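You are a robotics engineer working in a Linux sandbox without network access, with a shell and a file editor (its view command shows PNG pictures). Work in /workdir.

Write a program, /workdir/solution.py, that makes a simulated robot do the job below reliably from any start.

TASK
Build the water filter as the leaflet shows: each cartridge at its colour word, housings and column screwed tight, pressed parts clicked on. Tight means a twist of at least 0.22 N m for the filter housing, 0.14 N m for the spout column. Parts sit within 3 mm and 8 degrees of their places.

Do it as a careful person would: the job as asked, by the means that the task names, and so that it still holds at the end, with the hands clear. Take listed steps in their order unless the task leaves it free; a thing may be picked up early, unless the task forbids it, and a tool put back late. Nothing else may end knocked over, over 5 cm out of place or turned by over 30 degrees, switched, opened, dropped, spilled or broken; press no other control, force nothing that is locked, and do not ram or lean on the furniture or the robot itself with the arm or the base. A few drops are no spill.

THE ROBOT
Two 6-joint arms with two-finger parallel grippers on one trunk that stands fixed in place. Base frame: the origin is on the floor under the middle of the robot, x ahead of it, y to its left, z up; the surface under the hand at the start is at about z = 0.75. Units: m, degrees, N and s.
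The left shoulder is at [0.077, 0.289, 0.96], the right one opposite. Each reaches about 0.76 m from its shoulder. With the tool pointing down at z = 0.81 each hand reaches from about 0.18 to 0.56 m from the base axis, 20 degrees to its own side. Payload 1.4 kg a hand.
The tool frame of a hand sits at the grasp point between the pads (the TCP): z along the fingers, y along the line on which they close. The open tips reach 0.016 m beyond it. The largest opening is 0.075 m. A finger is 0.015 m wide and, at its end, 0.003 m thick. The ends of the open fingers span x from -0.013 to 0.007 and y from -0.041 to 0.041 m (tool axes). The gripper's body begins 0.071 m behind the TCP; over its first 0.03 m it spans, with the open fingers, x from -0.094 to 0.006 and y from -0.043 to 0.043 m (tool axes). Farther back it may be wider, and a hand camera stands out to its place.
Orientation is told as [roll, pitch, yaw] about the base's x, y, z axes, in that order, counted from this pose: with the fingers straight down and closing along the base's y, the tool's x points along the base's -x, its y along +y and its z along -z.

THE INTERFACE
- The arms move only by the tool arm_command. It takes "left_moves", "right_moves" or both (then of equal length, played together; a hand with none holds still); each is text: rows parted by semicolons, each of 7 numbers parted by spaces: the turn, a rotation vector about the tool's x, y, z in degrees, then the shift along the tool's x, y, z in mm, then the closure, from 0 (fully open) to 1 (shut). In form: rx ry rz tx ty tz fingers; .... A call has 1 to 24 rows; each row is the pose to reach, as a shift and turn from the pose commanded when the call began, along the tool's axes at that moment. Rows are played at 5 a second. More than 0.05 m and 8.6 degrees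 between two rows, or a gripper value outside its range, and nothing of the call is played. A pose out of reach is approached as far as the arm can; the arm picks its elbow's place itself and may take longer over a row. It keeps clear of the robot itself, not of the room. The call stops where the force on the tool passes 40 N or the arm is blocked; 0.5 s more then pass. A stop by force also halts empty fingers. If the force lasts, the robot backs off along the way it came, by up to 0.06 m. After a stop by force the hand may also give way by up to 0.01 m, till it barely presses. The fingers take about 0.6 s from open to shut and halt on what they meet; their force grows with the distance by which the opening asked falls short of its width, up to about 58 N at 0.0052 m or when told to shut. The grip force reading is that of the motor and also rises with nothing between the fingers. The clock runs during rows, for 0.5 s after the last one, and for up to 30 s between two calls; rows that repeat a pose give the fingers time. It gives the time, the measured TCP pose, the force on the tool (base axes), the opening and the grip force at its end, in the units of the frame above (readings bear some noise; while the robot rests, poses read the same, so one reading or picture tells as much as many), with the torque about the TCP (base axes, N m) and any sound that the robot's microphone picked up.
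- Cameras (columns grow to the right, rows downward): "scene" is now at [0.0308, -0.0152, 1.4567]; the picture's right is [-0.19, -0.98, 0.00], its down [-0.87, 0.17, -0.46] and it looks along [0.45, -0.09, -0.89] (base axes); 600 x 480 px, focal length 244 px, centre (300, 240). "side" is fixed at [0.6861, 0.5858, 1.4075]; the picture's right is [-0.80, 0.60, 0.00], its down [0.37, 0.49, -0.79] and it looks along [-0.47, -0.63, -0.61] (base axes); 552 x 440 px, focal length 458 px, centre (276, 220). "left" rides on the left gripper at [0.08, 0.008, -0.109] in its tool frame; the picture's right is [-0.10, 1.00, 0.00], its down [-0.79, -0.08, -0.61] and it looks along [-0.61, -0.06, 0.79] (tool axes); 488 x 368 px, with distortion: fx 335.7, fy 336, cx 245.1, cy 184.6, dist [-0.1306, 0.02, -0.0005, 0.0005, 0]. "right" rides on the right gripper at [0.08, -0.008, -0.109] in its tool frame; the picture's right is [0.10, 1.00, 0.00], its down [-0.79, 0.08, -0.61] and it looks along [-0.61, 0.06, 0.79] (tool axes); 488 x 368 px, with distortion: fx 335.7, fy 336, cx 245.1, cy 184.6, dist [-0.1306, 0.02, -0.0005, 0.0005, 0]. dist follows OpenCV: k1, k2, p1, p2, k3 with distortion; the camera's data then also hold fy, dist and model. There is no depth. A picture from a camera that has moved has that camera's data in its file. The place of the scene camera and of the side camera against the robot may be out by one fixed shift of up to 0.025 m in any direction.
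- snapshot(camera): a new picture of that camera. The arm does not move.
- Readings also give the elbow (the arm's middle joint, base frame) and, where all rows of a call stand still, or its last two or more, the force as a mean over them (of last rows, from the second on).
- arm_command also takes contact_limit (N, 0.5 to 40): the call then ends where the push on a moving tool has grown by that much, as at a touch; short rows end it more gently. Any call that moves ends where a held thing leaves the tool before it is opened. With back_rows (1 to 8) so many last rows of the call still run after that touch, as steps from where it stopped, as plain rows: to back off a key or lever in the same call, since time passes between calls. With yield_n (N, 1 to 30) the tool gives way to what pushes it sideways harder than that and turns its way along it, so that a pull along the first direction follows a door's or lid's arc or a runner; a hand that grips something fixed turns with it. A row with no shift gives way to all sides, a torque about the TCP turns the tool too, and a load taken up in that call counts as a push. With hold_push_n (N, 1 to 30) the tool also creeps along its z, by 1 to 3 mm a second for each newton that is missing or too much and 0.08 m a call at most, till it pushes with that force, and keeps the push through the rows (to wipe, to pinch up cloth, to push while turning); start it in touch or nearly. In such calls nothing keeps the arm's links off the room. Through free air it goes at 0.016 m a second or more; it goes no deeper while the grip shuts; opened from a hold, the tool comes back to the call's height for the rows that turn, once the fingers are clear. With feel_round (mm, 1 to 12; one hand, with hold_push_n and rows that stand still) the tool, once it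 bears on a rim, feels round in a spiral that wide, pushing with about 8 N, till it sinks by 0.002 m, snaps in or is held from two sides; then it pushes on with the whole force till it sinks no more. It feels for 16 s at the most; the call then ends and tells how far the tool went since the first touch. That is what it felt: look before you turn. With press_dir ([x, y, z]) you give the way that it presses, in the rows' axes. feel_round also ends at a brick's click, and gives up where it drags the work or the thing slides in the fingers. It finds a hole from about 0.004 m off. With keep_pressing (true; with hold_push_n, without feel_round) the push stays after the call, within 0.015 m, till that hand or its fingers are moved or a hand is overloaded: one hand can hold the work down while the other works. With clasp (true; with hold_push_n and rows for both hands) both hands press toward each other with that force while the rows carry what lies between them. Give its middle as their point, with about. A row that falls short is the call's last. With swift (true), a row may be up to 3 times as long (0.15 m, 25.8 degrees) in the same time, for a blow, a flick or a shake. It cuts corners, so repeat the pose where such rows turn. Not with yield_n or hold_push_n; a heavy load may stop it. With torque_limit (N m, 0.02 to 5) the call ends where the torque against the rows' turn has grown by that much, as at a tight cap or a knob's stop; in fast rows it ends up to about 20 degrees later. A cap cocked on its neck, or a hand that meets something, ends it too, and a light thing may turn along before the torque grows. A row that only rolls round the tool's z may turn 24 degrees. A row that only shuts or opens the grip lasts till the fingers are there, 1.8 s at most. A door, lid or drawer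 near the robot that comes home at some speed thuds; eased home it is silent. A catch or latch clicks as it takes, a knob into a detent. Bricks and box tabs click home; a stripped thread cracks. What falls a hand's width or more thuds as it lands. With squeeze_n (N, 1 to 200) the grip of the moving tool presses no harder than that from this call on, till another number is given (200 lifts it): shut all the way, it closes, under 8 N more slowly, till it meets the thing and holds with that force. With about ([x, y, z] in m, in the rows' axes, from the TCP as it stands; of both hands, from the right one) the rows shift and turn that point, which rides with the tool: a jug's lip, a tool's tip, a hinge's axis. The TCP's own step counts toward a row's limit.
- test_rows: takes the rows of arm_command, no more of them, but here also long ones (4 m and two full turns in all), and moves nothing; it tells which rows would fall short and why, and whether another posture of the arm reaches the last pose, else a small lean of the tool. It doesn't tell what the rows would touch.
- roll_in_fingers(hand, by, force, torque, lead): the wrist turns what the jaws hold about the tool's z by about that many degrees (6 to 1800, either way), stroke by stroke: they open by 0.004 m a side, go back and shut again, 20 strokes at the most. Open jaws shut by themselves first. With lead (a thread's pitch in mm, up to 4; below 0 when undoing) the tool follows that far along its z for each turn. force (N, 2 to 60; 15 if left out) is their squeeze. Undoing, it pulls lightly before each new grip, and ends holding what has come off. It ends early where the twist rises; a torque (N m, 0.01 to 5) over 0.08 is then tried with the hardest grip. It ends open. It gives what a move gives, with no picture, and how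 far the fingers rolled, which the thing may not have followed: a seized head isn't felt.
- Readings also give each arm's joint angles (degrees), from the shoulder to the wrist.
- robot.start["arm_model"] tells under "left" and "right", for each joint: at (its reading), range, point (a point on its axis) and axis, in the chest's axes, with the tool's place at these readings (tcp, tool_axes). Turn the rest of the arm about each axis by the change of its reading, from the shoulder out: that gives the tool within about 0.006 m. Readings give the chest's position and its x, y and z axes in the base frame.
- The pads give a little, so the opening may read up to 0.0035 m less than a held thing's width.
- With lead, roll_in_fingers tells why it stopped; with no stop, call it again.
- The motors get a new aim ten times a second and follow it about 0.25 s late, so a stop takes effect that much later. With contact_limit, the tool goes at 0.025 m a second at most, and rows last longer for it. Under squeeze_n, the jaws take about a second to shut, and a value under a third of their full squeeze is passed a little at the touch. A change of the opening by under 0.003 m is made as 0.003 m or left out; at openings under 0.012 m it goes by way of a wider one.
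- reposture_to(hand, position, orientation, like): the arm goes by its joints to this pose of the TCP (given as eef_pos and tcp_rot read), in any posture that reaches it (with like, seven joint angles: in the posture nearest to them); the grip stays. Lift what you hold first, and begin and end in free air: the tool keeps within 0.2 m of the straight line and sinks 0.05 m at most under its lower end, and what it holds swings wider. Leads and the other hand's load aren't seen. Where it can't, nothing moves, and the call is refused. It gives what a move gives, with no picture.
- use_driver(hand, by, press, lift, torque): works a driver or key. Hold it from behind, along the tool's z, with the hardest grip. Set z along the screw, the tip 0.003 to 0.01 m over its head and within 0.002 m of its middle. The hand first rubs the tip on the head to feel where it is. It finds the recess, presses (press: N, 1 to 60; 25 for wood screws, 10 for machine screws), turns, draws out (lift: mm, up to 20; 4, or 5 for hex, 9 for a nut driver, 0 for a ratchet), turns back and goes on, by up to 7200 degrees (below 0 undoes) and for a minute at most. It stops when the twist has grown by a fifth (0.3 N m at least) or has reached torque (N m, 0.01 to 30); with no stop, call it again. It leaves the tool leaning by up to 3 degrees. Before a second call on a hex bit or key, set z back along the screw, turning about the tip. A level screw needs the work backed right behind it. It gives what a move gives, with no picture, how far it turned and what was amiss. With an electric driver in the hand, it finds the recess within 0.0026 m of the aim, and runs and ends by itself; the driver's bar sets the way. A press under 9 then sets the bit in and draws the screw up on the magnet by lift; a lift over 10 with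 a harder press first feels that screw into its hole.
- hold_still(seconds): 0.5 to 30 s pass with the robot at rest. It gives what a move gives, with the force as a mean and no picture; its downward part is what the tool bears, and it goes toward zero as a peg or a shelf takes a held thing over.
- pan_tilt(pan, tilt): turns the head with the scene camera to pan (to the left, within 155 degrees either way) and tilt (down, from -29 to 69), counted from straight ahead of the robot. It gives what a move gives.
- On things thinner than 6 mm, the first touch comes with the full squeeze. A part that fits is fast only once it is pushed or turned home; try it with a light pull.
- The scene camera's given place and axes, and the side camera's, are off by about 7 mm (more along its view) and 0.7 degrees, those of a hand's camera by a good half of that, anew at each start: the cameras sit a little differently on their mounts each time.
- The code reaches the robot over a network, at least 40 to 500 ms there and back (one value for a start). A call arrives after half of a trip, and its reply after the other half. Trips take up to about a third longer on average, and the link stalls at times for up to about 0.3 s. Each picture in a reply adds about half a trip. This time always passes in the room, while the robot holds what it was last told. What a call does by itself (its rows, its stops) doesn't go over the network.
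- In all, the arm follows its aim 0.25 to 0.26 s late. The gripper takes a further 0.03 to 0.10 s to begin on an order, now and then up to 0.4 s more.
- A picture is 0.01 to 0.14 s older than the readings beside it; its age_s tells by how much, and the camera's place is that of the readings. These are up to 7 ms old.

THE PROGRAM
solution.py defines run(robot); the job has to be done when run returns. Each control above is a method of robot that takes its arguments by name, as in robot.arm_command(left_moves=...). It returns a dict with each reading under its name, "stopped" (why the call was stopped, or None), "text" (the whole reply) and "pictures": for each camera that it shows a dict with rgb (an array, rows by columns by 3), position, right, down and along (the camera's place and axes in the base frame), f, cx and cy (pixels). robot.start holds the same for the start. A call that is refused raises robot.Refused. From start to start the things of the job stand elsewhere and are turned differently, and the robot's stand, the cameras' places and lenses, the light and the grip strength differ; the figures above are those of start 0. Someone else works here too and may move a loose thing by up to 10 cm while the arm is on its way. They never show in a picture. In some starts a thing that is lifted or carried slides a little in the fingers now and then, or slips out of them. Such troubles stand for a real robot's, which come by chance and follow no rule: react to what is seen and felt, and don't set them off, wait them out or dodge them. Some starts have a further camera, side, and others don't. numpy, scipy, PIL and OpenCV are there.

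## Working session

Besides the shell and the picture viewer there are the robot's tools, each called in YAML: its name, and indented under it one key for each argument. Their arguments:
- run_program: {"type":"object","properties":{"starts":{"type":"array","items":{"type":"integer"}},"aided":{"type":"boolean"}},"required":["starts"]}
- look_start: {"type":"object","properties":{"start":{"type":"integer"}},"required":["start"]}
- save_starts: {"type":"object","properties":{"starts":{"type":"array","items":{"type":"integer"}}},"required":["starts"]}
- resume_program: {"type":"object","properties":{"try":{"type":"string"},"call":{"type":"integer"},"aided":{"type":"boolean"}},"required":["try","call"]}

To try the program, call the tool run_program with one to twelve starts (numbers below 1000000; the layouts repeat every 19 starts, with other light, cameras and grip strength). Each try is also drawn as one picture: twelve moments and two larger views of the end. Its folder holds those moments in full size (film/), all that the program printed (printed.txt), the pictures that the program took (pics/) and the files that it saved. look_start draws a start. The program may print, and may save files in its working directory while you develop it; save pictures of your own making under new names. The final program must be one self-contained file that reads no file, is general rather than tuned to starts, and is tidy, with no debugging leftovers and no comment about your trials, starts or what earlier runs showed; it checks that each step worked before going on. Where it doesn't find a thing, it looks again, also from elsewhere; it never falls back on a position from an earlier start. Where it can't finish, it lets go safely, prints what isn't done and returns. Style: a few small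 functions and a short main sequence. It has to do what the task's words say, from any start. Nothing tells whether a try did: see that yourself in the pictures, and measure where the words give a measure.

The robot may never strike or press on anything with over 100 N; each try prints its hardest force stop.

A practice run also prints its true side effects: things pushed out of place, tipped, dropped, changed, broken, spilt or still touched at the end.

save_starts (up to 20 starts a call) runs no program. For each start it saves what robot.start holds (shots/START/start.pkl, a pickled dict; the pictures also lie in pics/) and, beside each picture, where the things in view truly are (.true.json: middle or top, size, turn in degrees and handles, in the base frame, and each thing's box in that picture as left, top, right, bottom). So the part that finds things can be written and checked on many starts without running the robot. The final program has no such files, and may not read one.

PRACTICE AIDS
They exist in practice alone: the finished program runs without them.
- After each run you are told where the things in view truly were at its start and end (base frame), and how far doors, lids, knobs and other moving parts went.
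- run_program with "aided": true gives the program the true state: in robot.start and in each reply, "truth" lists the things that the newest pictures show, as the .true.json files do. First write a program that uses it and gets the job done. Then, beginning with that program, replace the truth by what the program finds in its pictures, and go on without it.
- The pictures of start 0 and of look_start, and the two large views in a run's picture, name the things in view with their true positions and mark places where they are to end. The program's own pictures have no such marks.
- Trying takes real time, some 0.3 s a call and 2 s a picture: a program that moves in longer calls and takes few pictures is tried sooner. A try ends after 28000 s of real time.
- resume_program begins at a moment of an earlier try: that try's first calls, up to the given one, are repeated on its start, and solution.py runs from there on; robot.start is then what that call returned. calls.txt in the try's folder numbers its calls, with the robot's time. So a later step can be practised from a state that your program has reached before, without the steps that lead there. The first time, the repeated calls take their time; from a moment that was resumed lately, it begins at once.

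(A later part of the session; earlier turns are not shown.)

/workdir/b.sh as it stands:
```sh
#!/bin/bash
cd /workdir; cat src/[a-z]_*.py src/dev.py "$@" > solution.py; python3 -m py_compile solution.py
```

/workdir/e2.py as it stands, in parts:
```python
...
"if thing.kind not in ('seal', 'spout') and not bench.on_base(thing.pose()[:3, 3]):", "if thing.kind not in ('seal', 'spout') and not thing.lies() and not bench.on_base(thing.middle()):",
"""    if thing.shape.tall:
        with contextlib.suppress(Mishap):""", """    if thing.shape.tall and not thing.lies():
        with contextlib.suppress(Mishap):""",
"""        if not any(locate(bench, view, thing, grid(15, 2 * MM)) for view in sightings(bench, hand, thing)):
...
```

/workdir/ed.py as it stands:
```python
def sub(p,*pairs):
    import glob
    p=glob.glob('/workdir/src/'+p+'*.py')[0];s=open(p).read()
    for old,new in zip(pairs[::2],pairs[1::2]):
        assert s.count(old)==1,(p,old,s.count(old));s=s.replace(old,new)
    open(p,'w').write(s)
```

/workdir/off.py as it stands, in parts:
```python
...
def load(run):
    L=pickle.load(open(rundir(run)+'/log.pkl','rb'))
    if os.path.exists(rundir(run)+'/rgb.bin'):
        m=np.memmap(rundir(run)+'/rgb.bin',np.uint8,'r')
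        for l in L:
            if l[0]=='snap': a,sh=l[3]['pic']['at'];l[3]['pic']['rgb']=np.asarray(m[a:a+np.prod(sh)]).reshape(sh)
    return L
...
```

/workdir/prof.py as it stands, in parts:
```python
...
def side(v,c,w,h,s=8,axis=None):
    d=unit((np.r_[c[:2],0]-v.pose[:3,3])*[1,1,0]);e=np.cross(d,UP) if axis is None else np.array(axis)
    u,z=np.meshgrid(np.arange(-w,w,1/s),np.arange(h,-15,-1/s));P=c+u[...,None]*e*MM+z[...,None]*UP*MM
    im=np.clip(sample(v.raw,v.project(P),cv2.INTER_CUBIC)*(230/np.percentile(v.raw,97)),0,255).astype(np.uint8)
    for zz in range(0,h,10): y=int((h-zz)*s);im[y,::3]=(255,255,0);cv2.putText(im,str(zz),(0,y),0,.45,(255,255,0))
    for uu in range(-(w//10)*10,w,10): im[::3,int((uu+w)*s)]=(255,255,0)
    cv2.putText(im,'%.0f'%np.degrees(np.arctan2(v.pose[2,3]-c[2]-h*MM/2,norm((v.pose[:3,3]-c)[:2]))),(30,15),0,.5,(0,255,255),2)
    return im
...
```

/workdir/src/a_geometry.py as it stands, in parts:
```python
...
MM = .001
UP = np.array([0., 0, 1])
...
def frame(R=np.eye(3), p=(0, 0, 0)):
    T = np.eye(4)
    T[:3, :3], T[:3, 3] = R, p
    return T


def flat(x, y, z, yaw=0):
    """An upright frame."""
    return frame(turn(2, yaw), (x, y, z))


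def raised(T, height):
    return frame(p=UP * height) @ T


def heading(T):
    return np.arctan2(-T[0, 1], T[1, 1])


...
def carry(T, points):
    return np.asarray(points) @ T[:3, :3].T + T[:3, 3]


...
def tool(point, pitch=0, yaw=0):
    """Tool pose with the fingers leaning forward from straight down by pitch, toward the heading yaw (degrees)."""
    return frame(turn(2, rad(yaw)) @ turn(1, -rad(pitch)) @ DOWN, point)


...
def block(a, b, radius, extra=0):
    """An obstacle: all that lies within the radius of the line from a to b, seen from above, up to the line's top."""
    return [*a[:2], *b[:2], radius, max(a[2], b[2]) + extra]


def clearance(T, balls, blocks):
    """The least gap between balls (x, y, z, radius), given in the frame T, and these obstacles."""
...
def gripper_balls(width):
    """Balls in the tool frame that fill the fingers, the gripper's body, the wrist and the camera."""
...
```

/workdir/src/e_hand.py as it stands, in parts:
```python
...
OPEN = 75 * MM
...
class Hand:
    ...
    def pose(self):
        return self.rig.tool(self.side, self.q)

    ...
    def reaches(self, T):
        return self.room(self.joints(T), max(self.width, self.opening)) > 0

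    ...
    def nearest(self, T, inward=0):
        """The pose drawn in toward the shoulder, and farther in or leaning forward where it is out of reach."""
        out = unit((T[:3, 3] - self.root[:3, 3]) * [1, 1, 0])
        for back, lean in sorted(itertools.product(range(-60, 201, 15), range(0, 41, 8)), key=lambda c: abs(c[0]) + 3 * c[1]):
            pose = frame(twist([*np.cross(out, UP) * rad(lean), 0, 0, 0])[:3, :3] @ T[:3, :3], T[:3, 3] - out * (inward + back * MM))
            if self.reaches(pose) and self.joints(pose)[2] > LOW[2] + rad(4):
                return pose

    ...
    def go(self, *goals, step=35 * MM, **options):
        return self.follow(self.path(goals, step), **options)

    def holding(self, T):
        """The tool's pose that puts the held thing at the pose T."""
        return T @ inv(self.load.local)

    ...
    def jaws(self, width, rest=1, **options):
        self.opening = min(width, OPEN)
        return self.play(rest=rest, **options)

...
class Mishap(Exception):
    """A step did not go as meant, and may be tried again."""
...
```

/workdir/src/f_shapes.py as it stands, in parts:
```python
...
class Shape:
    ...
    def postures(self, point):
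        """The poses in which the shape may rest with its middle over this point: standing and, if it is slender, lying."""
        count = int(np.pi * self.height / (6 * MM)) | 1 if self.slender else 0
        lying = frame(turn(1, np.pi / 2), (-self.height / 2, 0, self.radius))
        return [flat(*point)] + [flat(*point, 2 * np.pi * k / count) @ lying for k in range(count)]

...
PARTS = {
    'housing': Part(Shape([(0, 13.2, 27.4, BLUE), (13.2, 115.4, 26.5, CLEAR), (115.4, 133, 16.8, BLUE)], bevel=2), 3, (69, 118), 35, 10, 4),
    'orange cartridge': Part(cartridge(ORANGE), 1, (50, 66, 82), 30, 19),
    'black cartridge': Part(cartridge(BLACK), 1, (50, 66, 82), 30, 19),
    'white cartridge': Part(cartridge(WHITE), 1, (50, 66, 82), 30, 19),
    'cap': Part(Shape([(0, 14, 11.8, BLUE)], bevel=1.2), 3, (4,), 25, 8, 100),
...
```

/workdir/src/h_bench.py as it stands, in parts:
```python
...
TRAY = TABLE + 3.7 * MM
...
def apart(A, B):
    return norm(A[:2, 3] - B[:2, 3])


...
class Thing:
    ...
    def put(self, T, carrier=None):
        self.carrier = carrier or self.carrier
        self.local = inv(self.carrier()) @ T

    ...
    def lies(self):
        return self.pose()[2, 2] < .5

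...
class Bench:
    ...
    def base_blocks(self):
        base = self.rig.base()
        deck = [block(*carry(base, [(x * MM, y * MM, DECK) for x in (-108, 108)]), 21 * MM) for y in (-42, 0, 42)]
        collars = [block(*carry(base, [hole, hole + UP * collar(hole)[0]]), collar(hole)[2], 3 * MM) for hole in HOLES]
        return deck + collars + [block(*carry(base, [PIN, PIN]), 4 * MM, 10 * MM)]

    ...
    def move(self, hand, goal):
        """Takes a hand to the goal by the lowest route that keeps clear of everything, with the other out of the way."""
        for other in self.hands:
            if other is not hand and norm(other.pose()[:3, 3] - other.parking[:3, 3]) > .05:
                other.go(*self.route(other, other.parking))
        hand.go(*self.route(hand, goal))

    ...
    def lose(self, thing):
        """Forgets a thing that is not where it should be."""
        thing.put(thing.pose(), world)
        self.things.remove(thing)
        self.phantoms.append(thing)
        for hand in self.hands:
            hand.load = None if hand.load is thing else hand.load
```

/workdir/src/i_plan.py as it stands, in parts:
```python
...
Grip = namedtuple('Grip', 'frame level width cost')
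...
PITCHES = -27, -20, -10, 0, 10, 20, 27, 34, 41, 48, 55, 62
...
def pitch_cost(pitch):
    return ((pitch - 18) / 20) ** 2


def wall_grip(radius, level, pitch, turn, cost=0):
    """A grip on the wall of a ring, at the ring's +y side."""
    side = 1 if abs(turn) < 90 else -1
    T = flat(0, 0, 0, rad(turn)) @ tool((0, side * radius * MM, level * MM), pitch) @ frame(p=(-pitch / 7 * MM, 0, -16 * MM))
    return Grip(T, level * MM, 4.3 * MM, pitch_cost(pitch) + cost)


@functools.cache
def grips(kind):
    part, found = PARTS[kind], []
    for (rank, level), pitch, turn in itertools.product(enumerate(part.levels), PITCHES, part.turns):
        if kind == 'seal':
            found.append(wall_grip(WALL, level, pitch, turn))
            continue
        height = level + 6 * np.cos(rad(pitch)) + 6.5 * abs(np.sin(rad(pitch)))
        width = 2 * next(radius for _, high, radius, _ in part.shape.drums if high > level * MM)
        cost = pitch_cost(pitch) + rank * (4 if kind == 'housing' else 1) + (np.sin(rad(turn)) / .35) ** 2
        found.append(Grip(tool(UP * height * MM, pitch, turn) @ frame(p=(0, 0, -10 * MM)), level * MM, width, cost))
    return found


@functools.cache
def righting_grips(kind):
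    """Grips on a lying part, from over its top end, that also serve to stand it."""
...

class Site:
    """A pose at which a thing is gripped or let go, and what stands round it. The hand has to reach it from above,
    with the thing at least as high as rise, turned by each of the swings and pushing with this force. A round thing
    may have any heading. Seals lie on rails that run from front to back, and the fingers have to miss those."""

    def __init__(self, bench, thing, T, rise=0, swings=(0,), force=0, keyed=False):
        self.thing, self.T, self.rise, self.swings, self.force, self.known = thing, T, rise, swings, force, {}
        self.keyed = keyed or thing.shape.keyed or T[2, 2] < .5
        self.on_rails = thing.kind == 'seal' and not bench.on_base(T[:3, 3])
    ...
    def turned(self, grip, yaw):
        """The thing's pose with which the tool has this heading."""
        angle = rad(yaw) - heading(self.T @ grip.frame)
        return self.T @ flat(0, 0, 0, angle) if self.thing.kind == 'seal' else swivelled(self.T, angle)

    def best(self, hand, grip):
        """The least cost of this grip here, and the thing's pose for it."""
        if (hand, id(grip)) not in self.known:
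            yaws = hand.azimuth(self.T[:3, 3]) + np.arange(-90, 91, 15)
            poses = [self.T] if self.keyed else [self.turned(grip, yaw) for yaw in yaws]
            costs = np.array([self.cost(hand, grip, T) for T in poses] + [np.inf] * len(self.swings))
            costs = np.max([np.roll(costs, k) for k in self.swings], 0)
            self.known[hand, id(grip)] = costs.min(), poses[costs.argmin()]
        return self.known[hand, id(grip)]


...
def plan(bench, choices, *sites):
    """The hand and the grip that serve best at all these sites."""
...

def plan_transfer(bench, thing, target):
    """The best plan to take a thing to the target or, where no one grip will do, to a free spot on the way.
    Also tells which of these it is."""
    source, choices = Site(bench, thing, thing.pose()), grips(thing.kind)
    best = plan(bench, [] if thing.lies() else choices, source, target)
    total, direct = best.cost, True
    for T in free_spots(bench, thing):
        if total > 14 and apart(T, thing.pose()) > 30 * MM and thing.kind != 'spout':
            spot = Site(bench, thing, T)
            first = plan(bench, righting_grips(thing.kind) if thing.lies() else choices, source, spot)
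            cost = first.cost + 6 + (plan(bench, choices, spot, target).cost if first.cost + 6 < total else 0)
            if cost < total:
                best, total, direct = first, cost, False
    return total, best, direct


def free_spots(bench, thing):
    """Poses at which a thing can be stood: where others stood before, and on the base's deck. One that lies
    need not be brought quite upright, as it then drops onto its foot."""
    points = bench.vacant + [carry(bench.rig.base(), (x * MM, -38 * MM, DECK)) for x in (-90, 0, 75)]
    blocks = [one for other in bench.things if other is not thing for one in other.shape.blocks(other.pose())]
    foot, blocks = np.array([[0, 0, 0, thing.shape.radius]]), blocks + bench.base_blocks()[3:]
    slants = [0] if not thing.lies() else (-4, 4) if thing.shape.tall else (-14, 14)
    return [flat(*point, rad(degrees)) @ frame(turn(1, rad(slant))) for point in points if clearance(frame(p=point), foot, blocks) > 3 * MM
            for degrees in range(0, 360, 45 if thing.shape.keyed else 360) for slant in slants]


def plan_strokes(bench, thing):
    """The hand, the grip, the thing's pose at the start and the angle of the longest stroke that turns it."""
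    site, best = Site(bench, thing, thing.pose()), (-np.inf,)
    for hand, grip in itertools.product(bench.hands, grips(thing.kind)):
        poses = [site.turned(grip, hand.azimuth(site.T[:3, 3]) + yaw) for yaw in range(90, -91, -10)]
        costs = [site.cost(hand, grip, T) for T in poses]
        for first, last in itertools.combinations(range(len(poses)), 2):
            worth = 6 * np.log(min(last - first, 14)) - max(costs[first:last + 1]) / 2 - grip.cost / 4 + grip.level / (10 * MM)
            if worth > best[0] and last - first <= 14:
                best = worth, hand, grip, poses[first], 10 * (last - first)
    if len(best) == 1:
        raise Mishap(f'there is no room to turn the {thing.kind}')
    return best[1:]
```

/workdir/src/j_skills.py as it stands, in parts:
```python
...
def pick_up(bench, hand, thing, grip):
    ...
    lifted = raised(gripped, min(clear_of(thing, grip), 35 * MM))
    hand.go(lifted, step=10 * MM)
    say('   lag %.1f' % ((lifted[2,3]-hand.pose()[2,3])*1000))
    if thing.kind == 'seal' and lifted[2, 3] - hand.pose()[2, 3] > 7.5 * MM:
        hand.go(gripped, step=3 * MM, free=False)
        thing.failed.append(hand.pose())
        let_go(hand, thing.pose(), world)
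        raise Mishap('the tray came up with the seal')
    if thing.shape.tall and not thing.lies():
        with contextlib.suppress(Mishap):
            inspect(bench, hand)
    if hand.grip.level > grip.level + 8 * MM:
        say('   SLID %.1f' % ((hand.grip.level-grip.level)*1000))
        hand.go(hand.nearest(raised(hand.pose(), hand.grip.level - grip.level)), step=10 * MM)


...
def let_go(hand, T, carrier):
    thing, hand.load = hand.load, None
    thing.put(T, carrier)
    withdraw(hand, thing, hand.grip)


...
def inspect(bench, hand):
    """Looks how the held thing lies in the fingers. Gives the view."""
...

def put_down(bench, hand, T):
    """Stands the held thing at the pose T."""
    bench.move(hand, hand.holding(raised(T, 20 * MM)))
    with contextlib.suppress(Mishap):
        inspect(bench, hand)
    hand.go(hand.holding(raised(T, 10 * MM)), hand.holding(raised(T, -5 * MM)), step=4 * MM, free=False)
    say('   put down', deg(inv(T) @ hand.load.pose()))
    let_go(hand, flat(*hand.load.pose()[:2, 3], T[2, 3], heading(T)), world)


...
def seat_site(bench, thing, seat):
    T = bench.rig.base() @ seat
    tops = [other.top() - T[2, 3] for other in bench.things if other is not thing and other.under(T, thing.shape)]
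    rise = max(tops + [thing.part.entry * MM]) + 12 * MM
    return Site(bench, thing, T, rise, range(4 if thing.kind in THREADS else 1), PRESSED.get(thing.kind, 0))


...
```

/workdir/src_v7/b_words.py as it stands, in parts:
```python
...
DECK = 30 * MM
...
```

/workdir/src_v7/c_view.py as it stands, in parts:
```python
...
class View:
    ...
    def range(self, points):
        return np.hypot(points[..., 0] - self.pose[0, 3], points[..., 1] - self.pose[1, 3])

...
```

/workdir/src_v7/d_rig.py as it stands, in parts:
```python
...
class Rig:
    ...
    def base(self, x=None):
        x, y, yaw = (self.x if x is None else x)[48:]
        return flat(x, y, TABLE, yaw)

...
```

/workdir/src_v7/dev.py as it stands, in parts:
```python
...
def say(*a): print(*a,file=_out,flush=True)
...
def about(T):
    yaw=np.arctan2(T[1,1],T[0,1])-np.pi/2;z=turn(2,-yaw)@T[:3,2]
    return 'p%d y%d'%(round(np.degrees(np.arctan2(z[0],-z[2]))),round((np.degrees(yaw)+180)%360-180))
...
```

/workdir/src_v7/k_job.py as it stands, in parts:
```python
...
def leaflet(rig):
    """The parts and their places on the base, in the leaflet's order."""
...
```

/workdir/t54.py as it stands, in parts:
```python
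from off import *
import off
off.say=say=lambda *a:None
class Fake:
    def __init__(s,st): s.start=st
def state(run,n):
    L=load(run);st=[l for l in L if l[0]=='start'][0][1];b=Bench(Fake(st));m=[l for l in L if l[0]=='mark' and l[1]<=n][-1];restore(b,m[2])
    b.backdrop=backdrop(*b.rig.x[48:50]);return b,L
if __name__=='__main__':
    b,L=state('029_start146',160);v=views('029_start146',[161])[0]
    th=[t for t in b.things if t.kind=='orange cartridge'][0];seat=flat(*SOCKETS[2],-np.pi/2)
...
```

View /workdir/v/a.png

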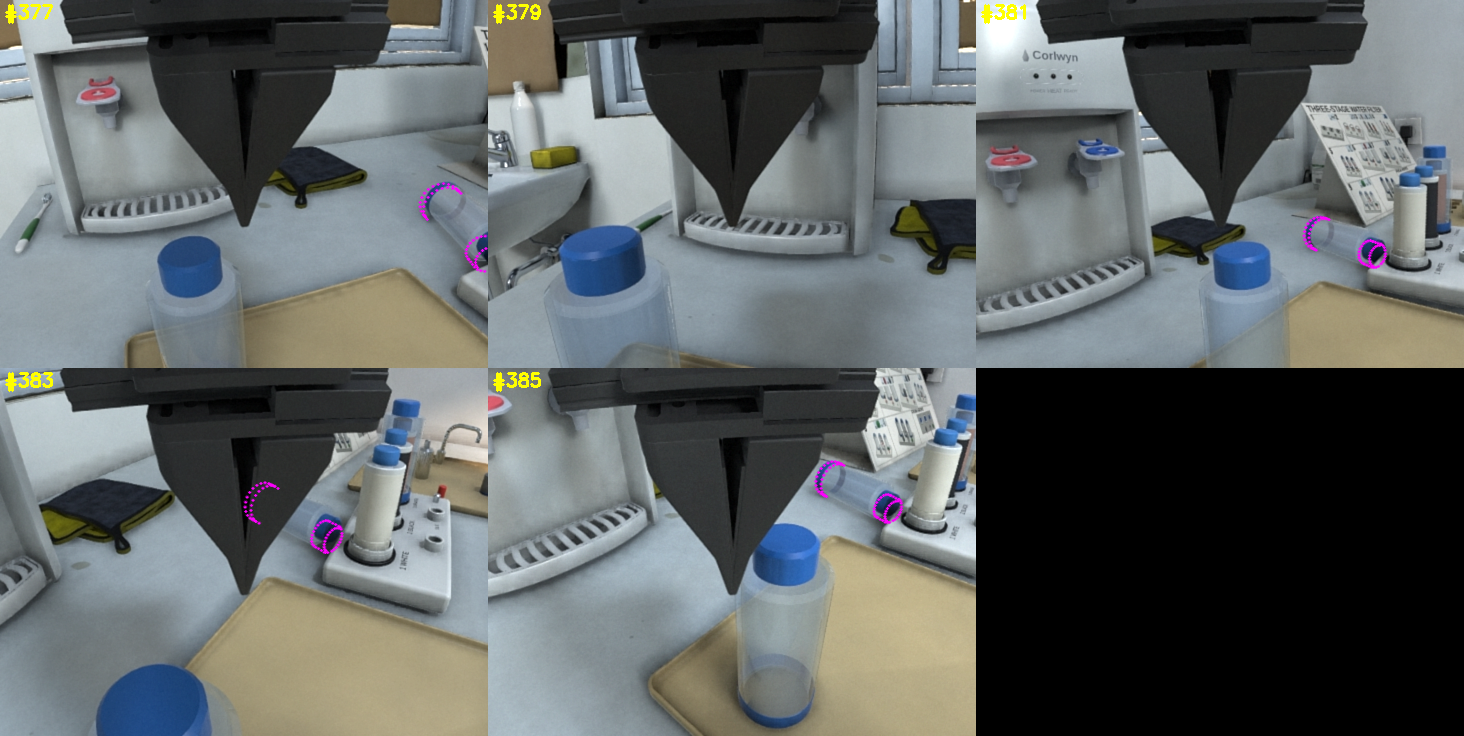

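```bash
cd /workdir && cat > t58.py <<'EOF'
from t54 import *
rng=np.random.default_rng(int(sys.argv[1]))
runs=['029_start%d'%s for s in (148,134,141,149)]
for it in range(int(sys.argv[2])):
    run=runs[rng.integers(4)];L=load(run);marks=[l for l in L if l[0]=='mark'];k=[3,4,5,9,10,11,12,13,15][rng.integers(9)]
    b,_=state(run,marks[k][1]);kind,place=leaflet(b.rig)[k];seat=flat(*place+UP*PARTS[kind].seat*MM,-np.pi/2)
    th=[t for t in b.things if t.kind==kind and not t.mounted][0];p0=th.pose()[:3,3];b.vacant.append(p0)
    blocks=[o for t in b.things if t is not th for o in t.shape.blocks(t.pose())]+b.base_blocks()+b.backdrop
    while 1:
        p=p0+(b.rig.base()[:3,3]-p0)*rng.random()*th.shape.tall+np.r_[rng.normal(0,.05,2),0];p[2]=TRAY
        P=th.shape.postures(p)[1:];T=P[rng.integers(len(P))]
        if p[0]>.2 and clearance(T,np.pad(th.shape.corners,((0,0),(0,1))),blocks)>.002: break
    th.put(T);t0=time.time();total,(c,hand,grip,poses),direct=plan_transfer(b,th,seat_site(b,th,seat))
    src=plan(b,righting_grips(kind),Site(b,th,T))
    print(run[-3:],kind[:8],p[:2].round(2),round(np.degrees(heading(T))),'total %.0f first %.0f src %.0f'%(total,c,src.cost),hand and (hand.side[0],about(poses[0]@grip.frame),about(poses[1]@grip.frame),poses[1][:3,3].round(2)),'%.0fs'%(time.time()-t0),flush=True)
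EOF
(python3 t58.py 1 22 > v/o1.txt & python3 t58.py 2 22 > v/o2.txt; wait); cat v/o1.txt v/o2.txt | sed 's/array//; s/np.float64//'
```

```text
134 housing [0.55 0.12] 110 total inf first inf src inf None 0s
141 housing [0.53 0.28] -68 total inf first inf src inf None 0s
134 housing [0.62 0.14] -78 total inf first inf src inf None 0s
134 housing [0.58 0.18] 21 total inf first inf src inf None 0s
134 housing [ 0.4  -0.23] 172 total 16 first 4 src 0 ('l', 'p55 y-8', 'p-39 y64', ([0.39, 0.24, 0.75])) 7s
134 housing [0.6  0.16] 104 total inf first inf src inf None 0s
148 housing [0.37 0.25] -120 total 14 first 2 src 0 ('l', 'p-36 y-120', 'p58 y39', ([0.34, 0.34, 0.76])) 1s
141 column [ 0.5  -0.29] -92 total 11 first 3 src 1 ('r', 'p-36 y-92', 'p58 y47', ([0.45, 0.11, 0.75])) 1s
149 limiter [ 0.44 -0.26] 164 total inf first inf src inf None 0s
148 black ca [0.26 0.07] -88 total 9 first 3 src 0 ('l', 'p-26 y-88', 'p68 y-36', ([0.34, 0.34, 0.76])) 0s
134 orange c [0.64 0.02] 13 total inf first inf src inf None 0s
148 housing [0.39 0.21] 99 total inf first inf src inf None 0s
148 column [ 0.31 -0.21] 92 total 11 first 3 src 0 ('l', 'p41 y-88', 'p-45 y-66', ([0.34, 0.34, 0.76])) 2s
148 column [ 0.39 -0.22] 175 total 9 first 1 src 0 ('r', 'p48 y-5', 'p-46 y81', ([ 0.22, -0.24,  0.75])) 11s
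134 strainer [ 0.34 -0.36] 98 total 9 first 1 src 1 ('r', 'p-31 y98', 'p45 y40', ([0.49, 0.06, 0.75])) 0s
149 white ca [0.47 0.1 ] 164 total inf first inf src inf None 0s
149 housing [0.49 0.28] 5 total inf first inf src inf None 0s
148 housing [0.48 0.39] -89 total 9 first 2 src 1 ('l', 'p-36 y-89', 'p58 y39', ([0.34, 0.34, 0.76])) 0s
149 housing [0.24 0.37] 47 total 10 first 2 src 0 ('l', 'p-36 y47', 'p58 y-54', ([0.3 , 0.26, 0.75])) 1s
134 strainer [ 0.41 -0.37] -98 total inf first inf src inf None 0s
134 housing [0.54 0.04] -31 total inf first inf src inf None 0s
148 housing [0.42 0.28] -110 total inf first inf src inf None 0s
149 white ca [0.38 0.15] 51 total 10 first 4 src 1 ('l', 'p-36 y51', 'p58 y51', ([0.3 , 0.26, 0.75])) 0s
148 housing [0.42 0.23] 63 total 9 first 3 src 1 ('l', 'p-31 y63', 'p63 y54', ([0.34, 0.34, 0.76])) 0s
149 strainer [ 0.34 -0.13] -164 total 11 first 3 src 0 ('l', 'p48 y16', 'p-28 y-9', ([0.3 , 0.26, 0.75])) 1s
141 strainer [ 0.4  -0.29] 33 total 51 first 41 src 41 ('r', 'p-20 y33', 'p56 y35', ([ 0.47, -0.01,  0.78])) 1s
141 strainer [ 0.37 -0.28] -164 total 13 first 2 src 0 ('r', 'p48 y16', 'p-28 y116', ([ 0.47, -0.1 ,  0.78])) 1s
141 limiter [ 0.43 -0.28] -164 total 9 first 1 src 0 ('r', 'p48 y16', 'p-28 y77', ([ 0.36, -0.29,  0.75])) 1s
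134 housing [ 0.64 -0.04] 120 total inf first inf src inf None 0s
141 orange c [0.52 0.26] -63 total inf first inf src inf None 0s
148 strainer [ 0.23 -0.16] 164 total inf first inf src inf None 0s
149 strainer [ 0.33 -0.23] -164 total 19 first 8 src 3 ('r', 'p34 y16', 'p-42 y126', ([ 0.41, -0.04,  0.78])) 2s
149 housing [0.31 0.29] 26 total 13 first 5 src 0 ('l', 'p-20 y26', 'p74 y-54', ([0.3 , 0.26, 0.75])) 0s
148 orange c [0.3  0.35] 101 total 10 first 4 src 3 ('l', 'p-36 y101', 'p58 y-21', ([0.35, 0.34, 0.75])) 0s
141 column [ 0.55 -0.28] -102 total 11 first 4 src 1 ('r', 'p-36 y-102', 'p58 y47', ([0.45, 0.11, 0.75])) 1s
134 column [ 0.53 -0.33] 129 total 11 first 3 src 1 ('r', 'p48 y-51', 'p-46 y83', ([ 0.39, -0.34,  0.75])) 1s
149 black ca [0.49 0.17] -114 total 12 first 6 src 5 ('l', 'p34 y66', 'p-52 y-99', ([0.3 , 0.26, 0.75])) 0s
148 limiter [ 0.27 -0.21] 65 total 14 first 3 src 2 ('r', 'p-20 y65', 'p56 y35', ([0.35, 0.05, 0.78])) 2s
149 limiter [ 0.39 -0.2 ] -65 total inf first inf src inf None 0s
149 strainer [ 0.38 -0.26] 131 total 11 first 4 src 3 ('r', 'p-31 y131', 'p45 y55', ([0.39, 0.16, 0.75])) 1s
149 housing [0.37 0.1 ] -162 total 44 first 37 src 36 ('l', 'p-20 y-162', 'p66 y7', ([0.49, 0.36, 0.75])) 5s
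141 white ca [0.42 0.22] -69 total 11 first 4 src 1 ('l', 'p-26 y-69', 'p68 y-1', ([0.45, 0.29, 0.75])) 0s
141 housing [0.51 0.19] 73 total 13 first 1 src 1 ('l', 'p-26 y73', 'p68 y-26', ([0.45, 0.11, 0.75])) 2s
141 black ca [0.4  0.06] -133 total 10 first 2 src 0 ('l', 'p-31 y-133', 'p63 y-31', ([0.45, 0.29, 0.75])) 1s
```

```bash
cd /workdir && cat > e3.py <<'EOF'
from ed import sub
s=open('src/i_plan.py').read()
a=s.index("@functools.cache\ndef righting_grips"); b=s.index("class Site:")
s=s[:a]+'''@functools.cache
def lying_grips(kind, righting=False):
    """Grips on a lying part: all, or those from over its top end, with which it can be stood up."""
    shape, found = PARTS[kind].shape, []
    along, pose = .58 * shape.height, shape.postures((0, 0, 0))[1]
    width = 2 * next(radius for _, high, radius, _ in shape.drums if high > along)
    for pitch, turn in itertools.product((-36, -31, *PITCHES[:-1]), (0, 180)):
        height = max(shape.radius - 2 * MM, pad_height(pitch) * MM)
        T = inv(pose) @ tool((along - shape.height / 2, 0, height), pitch, turn) @ frame(p=(0, 0, -10 * MM))
        found.append(Grip(T, along - 9 * MM, width, pitch_cost(pitch) / 4))
    return [grip for grip in found if not righting or grip.frame[2, 2] < -.4]


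'''+s[b:]
a=s.index("def plan_transfer("); b=s.index("def plan_strokes(")
s=s[:a]+'''def plan_transfer(bench, thing, target):
    """The best plan to take a thing to the target or, where no one grip will do, to a free spot on the way.
    Also tells which of these it is. A thing that lies is first stood up, or laid where it can be stood up."""
    def onward(spot):
        if spot.T[2, 2] < .5:
            return plan(bench, lying_grips(thing.kind, righting=True), spot).cost + 25
        return plan(bench, grips(thing.kind), spot, target).cost

    source, choices = Site(bench, thing, thing.pose()), (lying_grips if thing.lies() else grips)(thing.kind)
    best = plan(bench, [] if thing.lies() else choices, source, target)
    total, direct = best.cost, True
    for T in free_spots(bench, thing):
        if total > 14 and (thing.lies() or apart(T, thing.pose()) > 30 * MM) and thing.kind != 'spout':
            spot = Site(bench, thing, T)
            first = plan(bench, choices, source, spot)
            cost = first.cost + 6 + (onward(spot) if first.cost + 6 < total else 0)
            if cost < total:
                best, total, direct = first, cost, False
    return total, best, direct


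def free_spots(bench, thing):
    """Poses at which a thing can be put down: where others stood before, and on the base's deck. One that lies may be
    laid again, and need not be brought quite upright, as it then drops onto its foot."""
    shape, points = thing.shape, bench.vacant + [carry(bench.rig.base(), (x * MM, -38 * MM, DECK)) for x in (-90, 0, 75)]
    blocks = [one for other in bench.things if other is not thing for one in other.shape.blocks(other.pose())] + bench.base_blocks()[3:]
    poses = [flat(*point, rad(degrees)) for point in points if clearance(frame(p=point), np.array([[0, 0, 0, shape.radius]]), blocks) > 3 * MM
             for degrees in range(0, 360, 45 if shape.keyed else 360)]
    if not thing.lies():
        return poses
    rod = np.linspace([0, 0, 0, shape.radius], [0, 0, shape.height, shape.radius], 6)
    return ([T @ frame(turn(1, rad(side * (4 if shape.tall else 14)))) for T in poses for side in (-1, 1)]
            + [T for point in bench.vacant for T in shape.postures(point)[1::5 if shape.tall else 1]
               if clearance(T, rod, blocks + bench.base_blocks()) > 5 * MM])


'''+s[b:]
open('src/i_plan.py','w').write(s)
sub('i_', "        height = level + 6 * np.cos(rad(pitch)) + 6.5 * abs(np.sin(rad(pitch)))\n", "        height = level + pad_height(pitch)\n",
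"def wall_grip(", '''def pad_height(pitch):
    """How many millimetres the middle of the pads is above the fingertips."""
    return 6 * np.cos(rad(pitch)) + 6.5 * abs(np.sin(rad(pitch)))


def wall_grip(''',
"""            poses = [self.T] if self.keyed else [self.turned(grip, yaw) for yaw in yaws]
""", """            rolls = (0, -17, 17) if self.T[2, 2] < .5 and self.thing.shape.tall else (0,)
            poses = [self.T @ flat(0, 0, 0, rad(roll)) for roll in rolls] if self.keyed else [self.turned(grip, yaw) for yaw in yaws]
""")
sub('j_', """    if thing.shape.tall and not thing.lies():
        with contextlib.suppress(Mishap):
            inspect(bench, hand)
""", """    if thing.shape.tall:
        glance(bench, hand)
""",
'''def put_down(bench, hand, T):
    """Stands the held thing at the pose T."""
    bench.move(hand, hand.holding(raised(T, 20 * MM)))
    with contextlib.suppress(Mishap):
        inspect(bench, hand)
''', '''def glance(bench, hand):
    """Notes how the held thing lies in the fingers, if that can be seen."""
    if not hand.load.lies():
        with contextlib.suppress(Mishap):
            inspect(bench, hand)


def put_down(bench, hand, T):
    """Puts the held thing down at the pose T."""
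    bench.move(hand, hand.holding(raised(T, 20 * MM)))
    glance(bench, hand)
''',
"    let_go(hand, flat(*hand.load.pose()[:2, 3], T[2, 3], heading(T)), world)\n",
"    let_go(hand, frame(T[:3, :3] if hand.load.lies() else turn(2, heading(T)), (*hand.load.pose()[:2, 3], T[2, 3])), world)\n")
EOF
python3 e3.py; sed -i 's/righting_grips(kind)/lying_grips(kind)/; s/poses\[1\]\[:3,3\].round(2))/poses[1][:3,3].round(2),"LAY"*int(poses[1][2,2]<.5))/' t58.py
(python3 t58.py 1 22 > v/o1.txt & python3 t58.py 2 22 > v/o2.txt; wait); cat v/o1.txt v/o2.txt | sed 's/array//; s/np.float64//' | grep -E 'inf|LAY|total [2-9][0-9]'
```

```text
134 housing [0.55 0.12] 110 total inf first inf src inf None 1s
134 housing [0.62 0.14] -78 total inf first inf src inf None 1s
134 housing [0.58 0.18] 21 total inf first inf src inf None 1s
134 housing [0.6  0.16] 104 total inf first inf src inf None 1s
149 limiter [ 0.44 -0.26] 164 total 32 first 1 src 0 ('r', 'p0 y-16', 'p0 y49', ([ 0.31, -0.23,  0.76]), 'LAY') 4s
134 orange c [0.64 0.02] 13 total inf first inf src inf None 0s
149 white ca [0.47 0.1 ] 164 total inf first inf src inf None 0s
149 housing [0.49 0.28] 5 total 36 first 4 src 4 ('l', 'p21 y5', 'p21 y-73', ([0.28, 0.23, 0.78]), 'LAY') 6s
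134 strainer [ 0.41 -0.37] -98 total 33 first 2 src 2 ('r', 'p-10 y82', 'p-10 y-16', ([ 0.4 , -0.34,  0.76]), 'LAY') 6s
134 housing [0.54 0.04] -31 total 32 first 1 src 0 ('l', 'p21 y-31', 'p21 y-99', ([0.41, 0.12, 0.78]), 'LAY') 7s
148 housing [0.42 0.28] -110 total inf first inf src inf None 1s
141 strainer [ 0.4  -0.29] 33 total 32 first 1 src 0 ('r', 'p20 y33', 'p20 y98', ([0.36, 0.1 , 0.76]), 'LAY') 5s
134 housing [ 0.64 -0.04] 120 total 30 first 21 src 21 ('l', 'p56 y-60', 'p-31 y64', ([0.39, 0.24, 0.75]), '') 4s
141 orange c [0.52 0.26] -63 total inf first inf src inf None 0s
148 strainer [ 0.23 -0.16] 164 total 32 first 1 src 1 ('l', 'p0 y-16', 'p0 y-16', ([0.46, 0.17, 0.76]), 'LAY') 4s
149 limiter [ 0.39 -0.2 ] -65 total 34 first 3 src 1 ('r', 'p20 y115', 'p20 y49', ([0.39, 0.17, 0.76]), 'LAY') 8s
```

```bash
cd /workdir && python3 - <<'EOF'
from ed import sub
sub('j_', "                    + 30 * apart(thing.pose(), target.T))", "                    + 30 * apart(thing.pose(), target.T) + 40 * thing.lies())")
EOF
cat > x4.py <<'EOF'
ONLY=[4,10,13,14,16]
_pick=pick_up;DONE=set();RNG=[]
def pick_up(bench,hand,thing,grip):
    p0=thing.pose()[:3,3];_pick(bench,hand,thing,grip)
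    if thing.kind in DONE: return
    if not RNG: RNG.append(np.random.default_rng(int(abs(p0[0])*1e5)))
    rng=RNG[0];DONE.add(thing.kind);sh=thing.shape
    blocks=[o for t in bench.things if t is not thing for o in t.shape.blocks(t.pose())]+bench.base_blocks()+bench.backdrop
    for _ in range(3000):
        p=p0+(bench.rig.base()[:3,3]-p0)*rng.random()*sh.tall+np.r_[rng.normal(0,.05,2),0];p[2]=TRAY;a=rng.random()*6.28
        lie=flat(*p,a)@frame(turn(1,np.pi/2),(0,0,sh.radius));T=flat(p[0],p[1],TRAY+sh.radius*.7+.012,a)@frame(turn(1,rad(28 if sh.tall else 42)))@flat(0,0,0,rng.random()*6.28)
        G=hand.holding(T)
        if p[0]>.24 and clearance(lie,np.pad(sh.corners,((0,0),(0,1))),blocks)>.015 and hand.reaches(G) and hand.reaches(raised(G,.06)) and clearance(G,gripper_balls(.07),blocks+[block(UP*TRAY,UP*TRAY,2)])>.008: break
    else: return say('NO DROP')
    bench.move(hand,raised(G,.03));hand.go(G,step=.01);say('DROP',thing.kind,p*1000,round(np.degrees(a)))
    hand.jaws(OPEN,3);bench.lose(thing);hand.go(hand.nearest(raised(G,.06)))
    raise Mishap('dropped on purpose')
def screw_home(bench,thing,seat): thing.mounted=True
EOF
./b.sh x4.py
```

```text
(no output)
```

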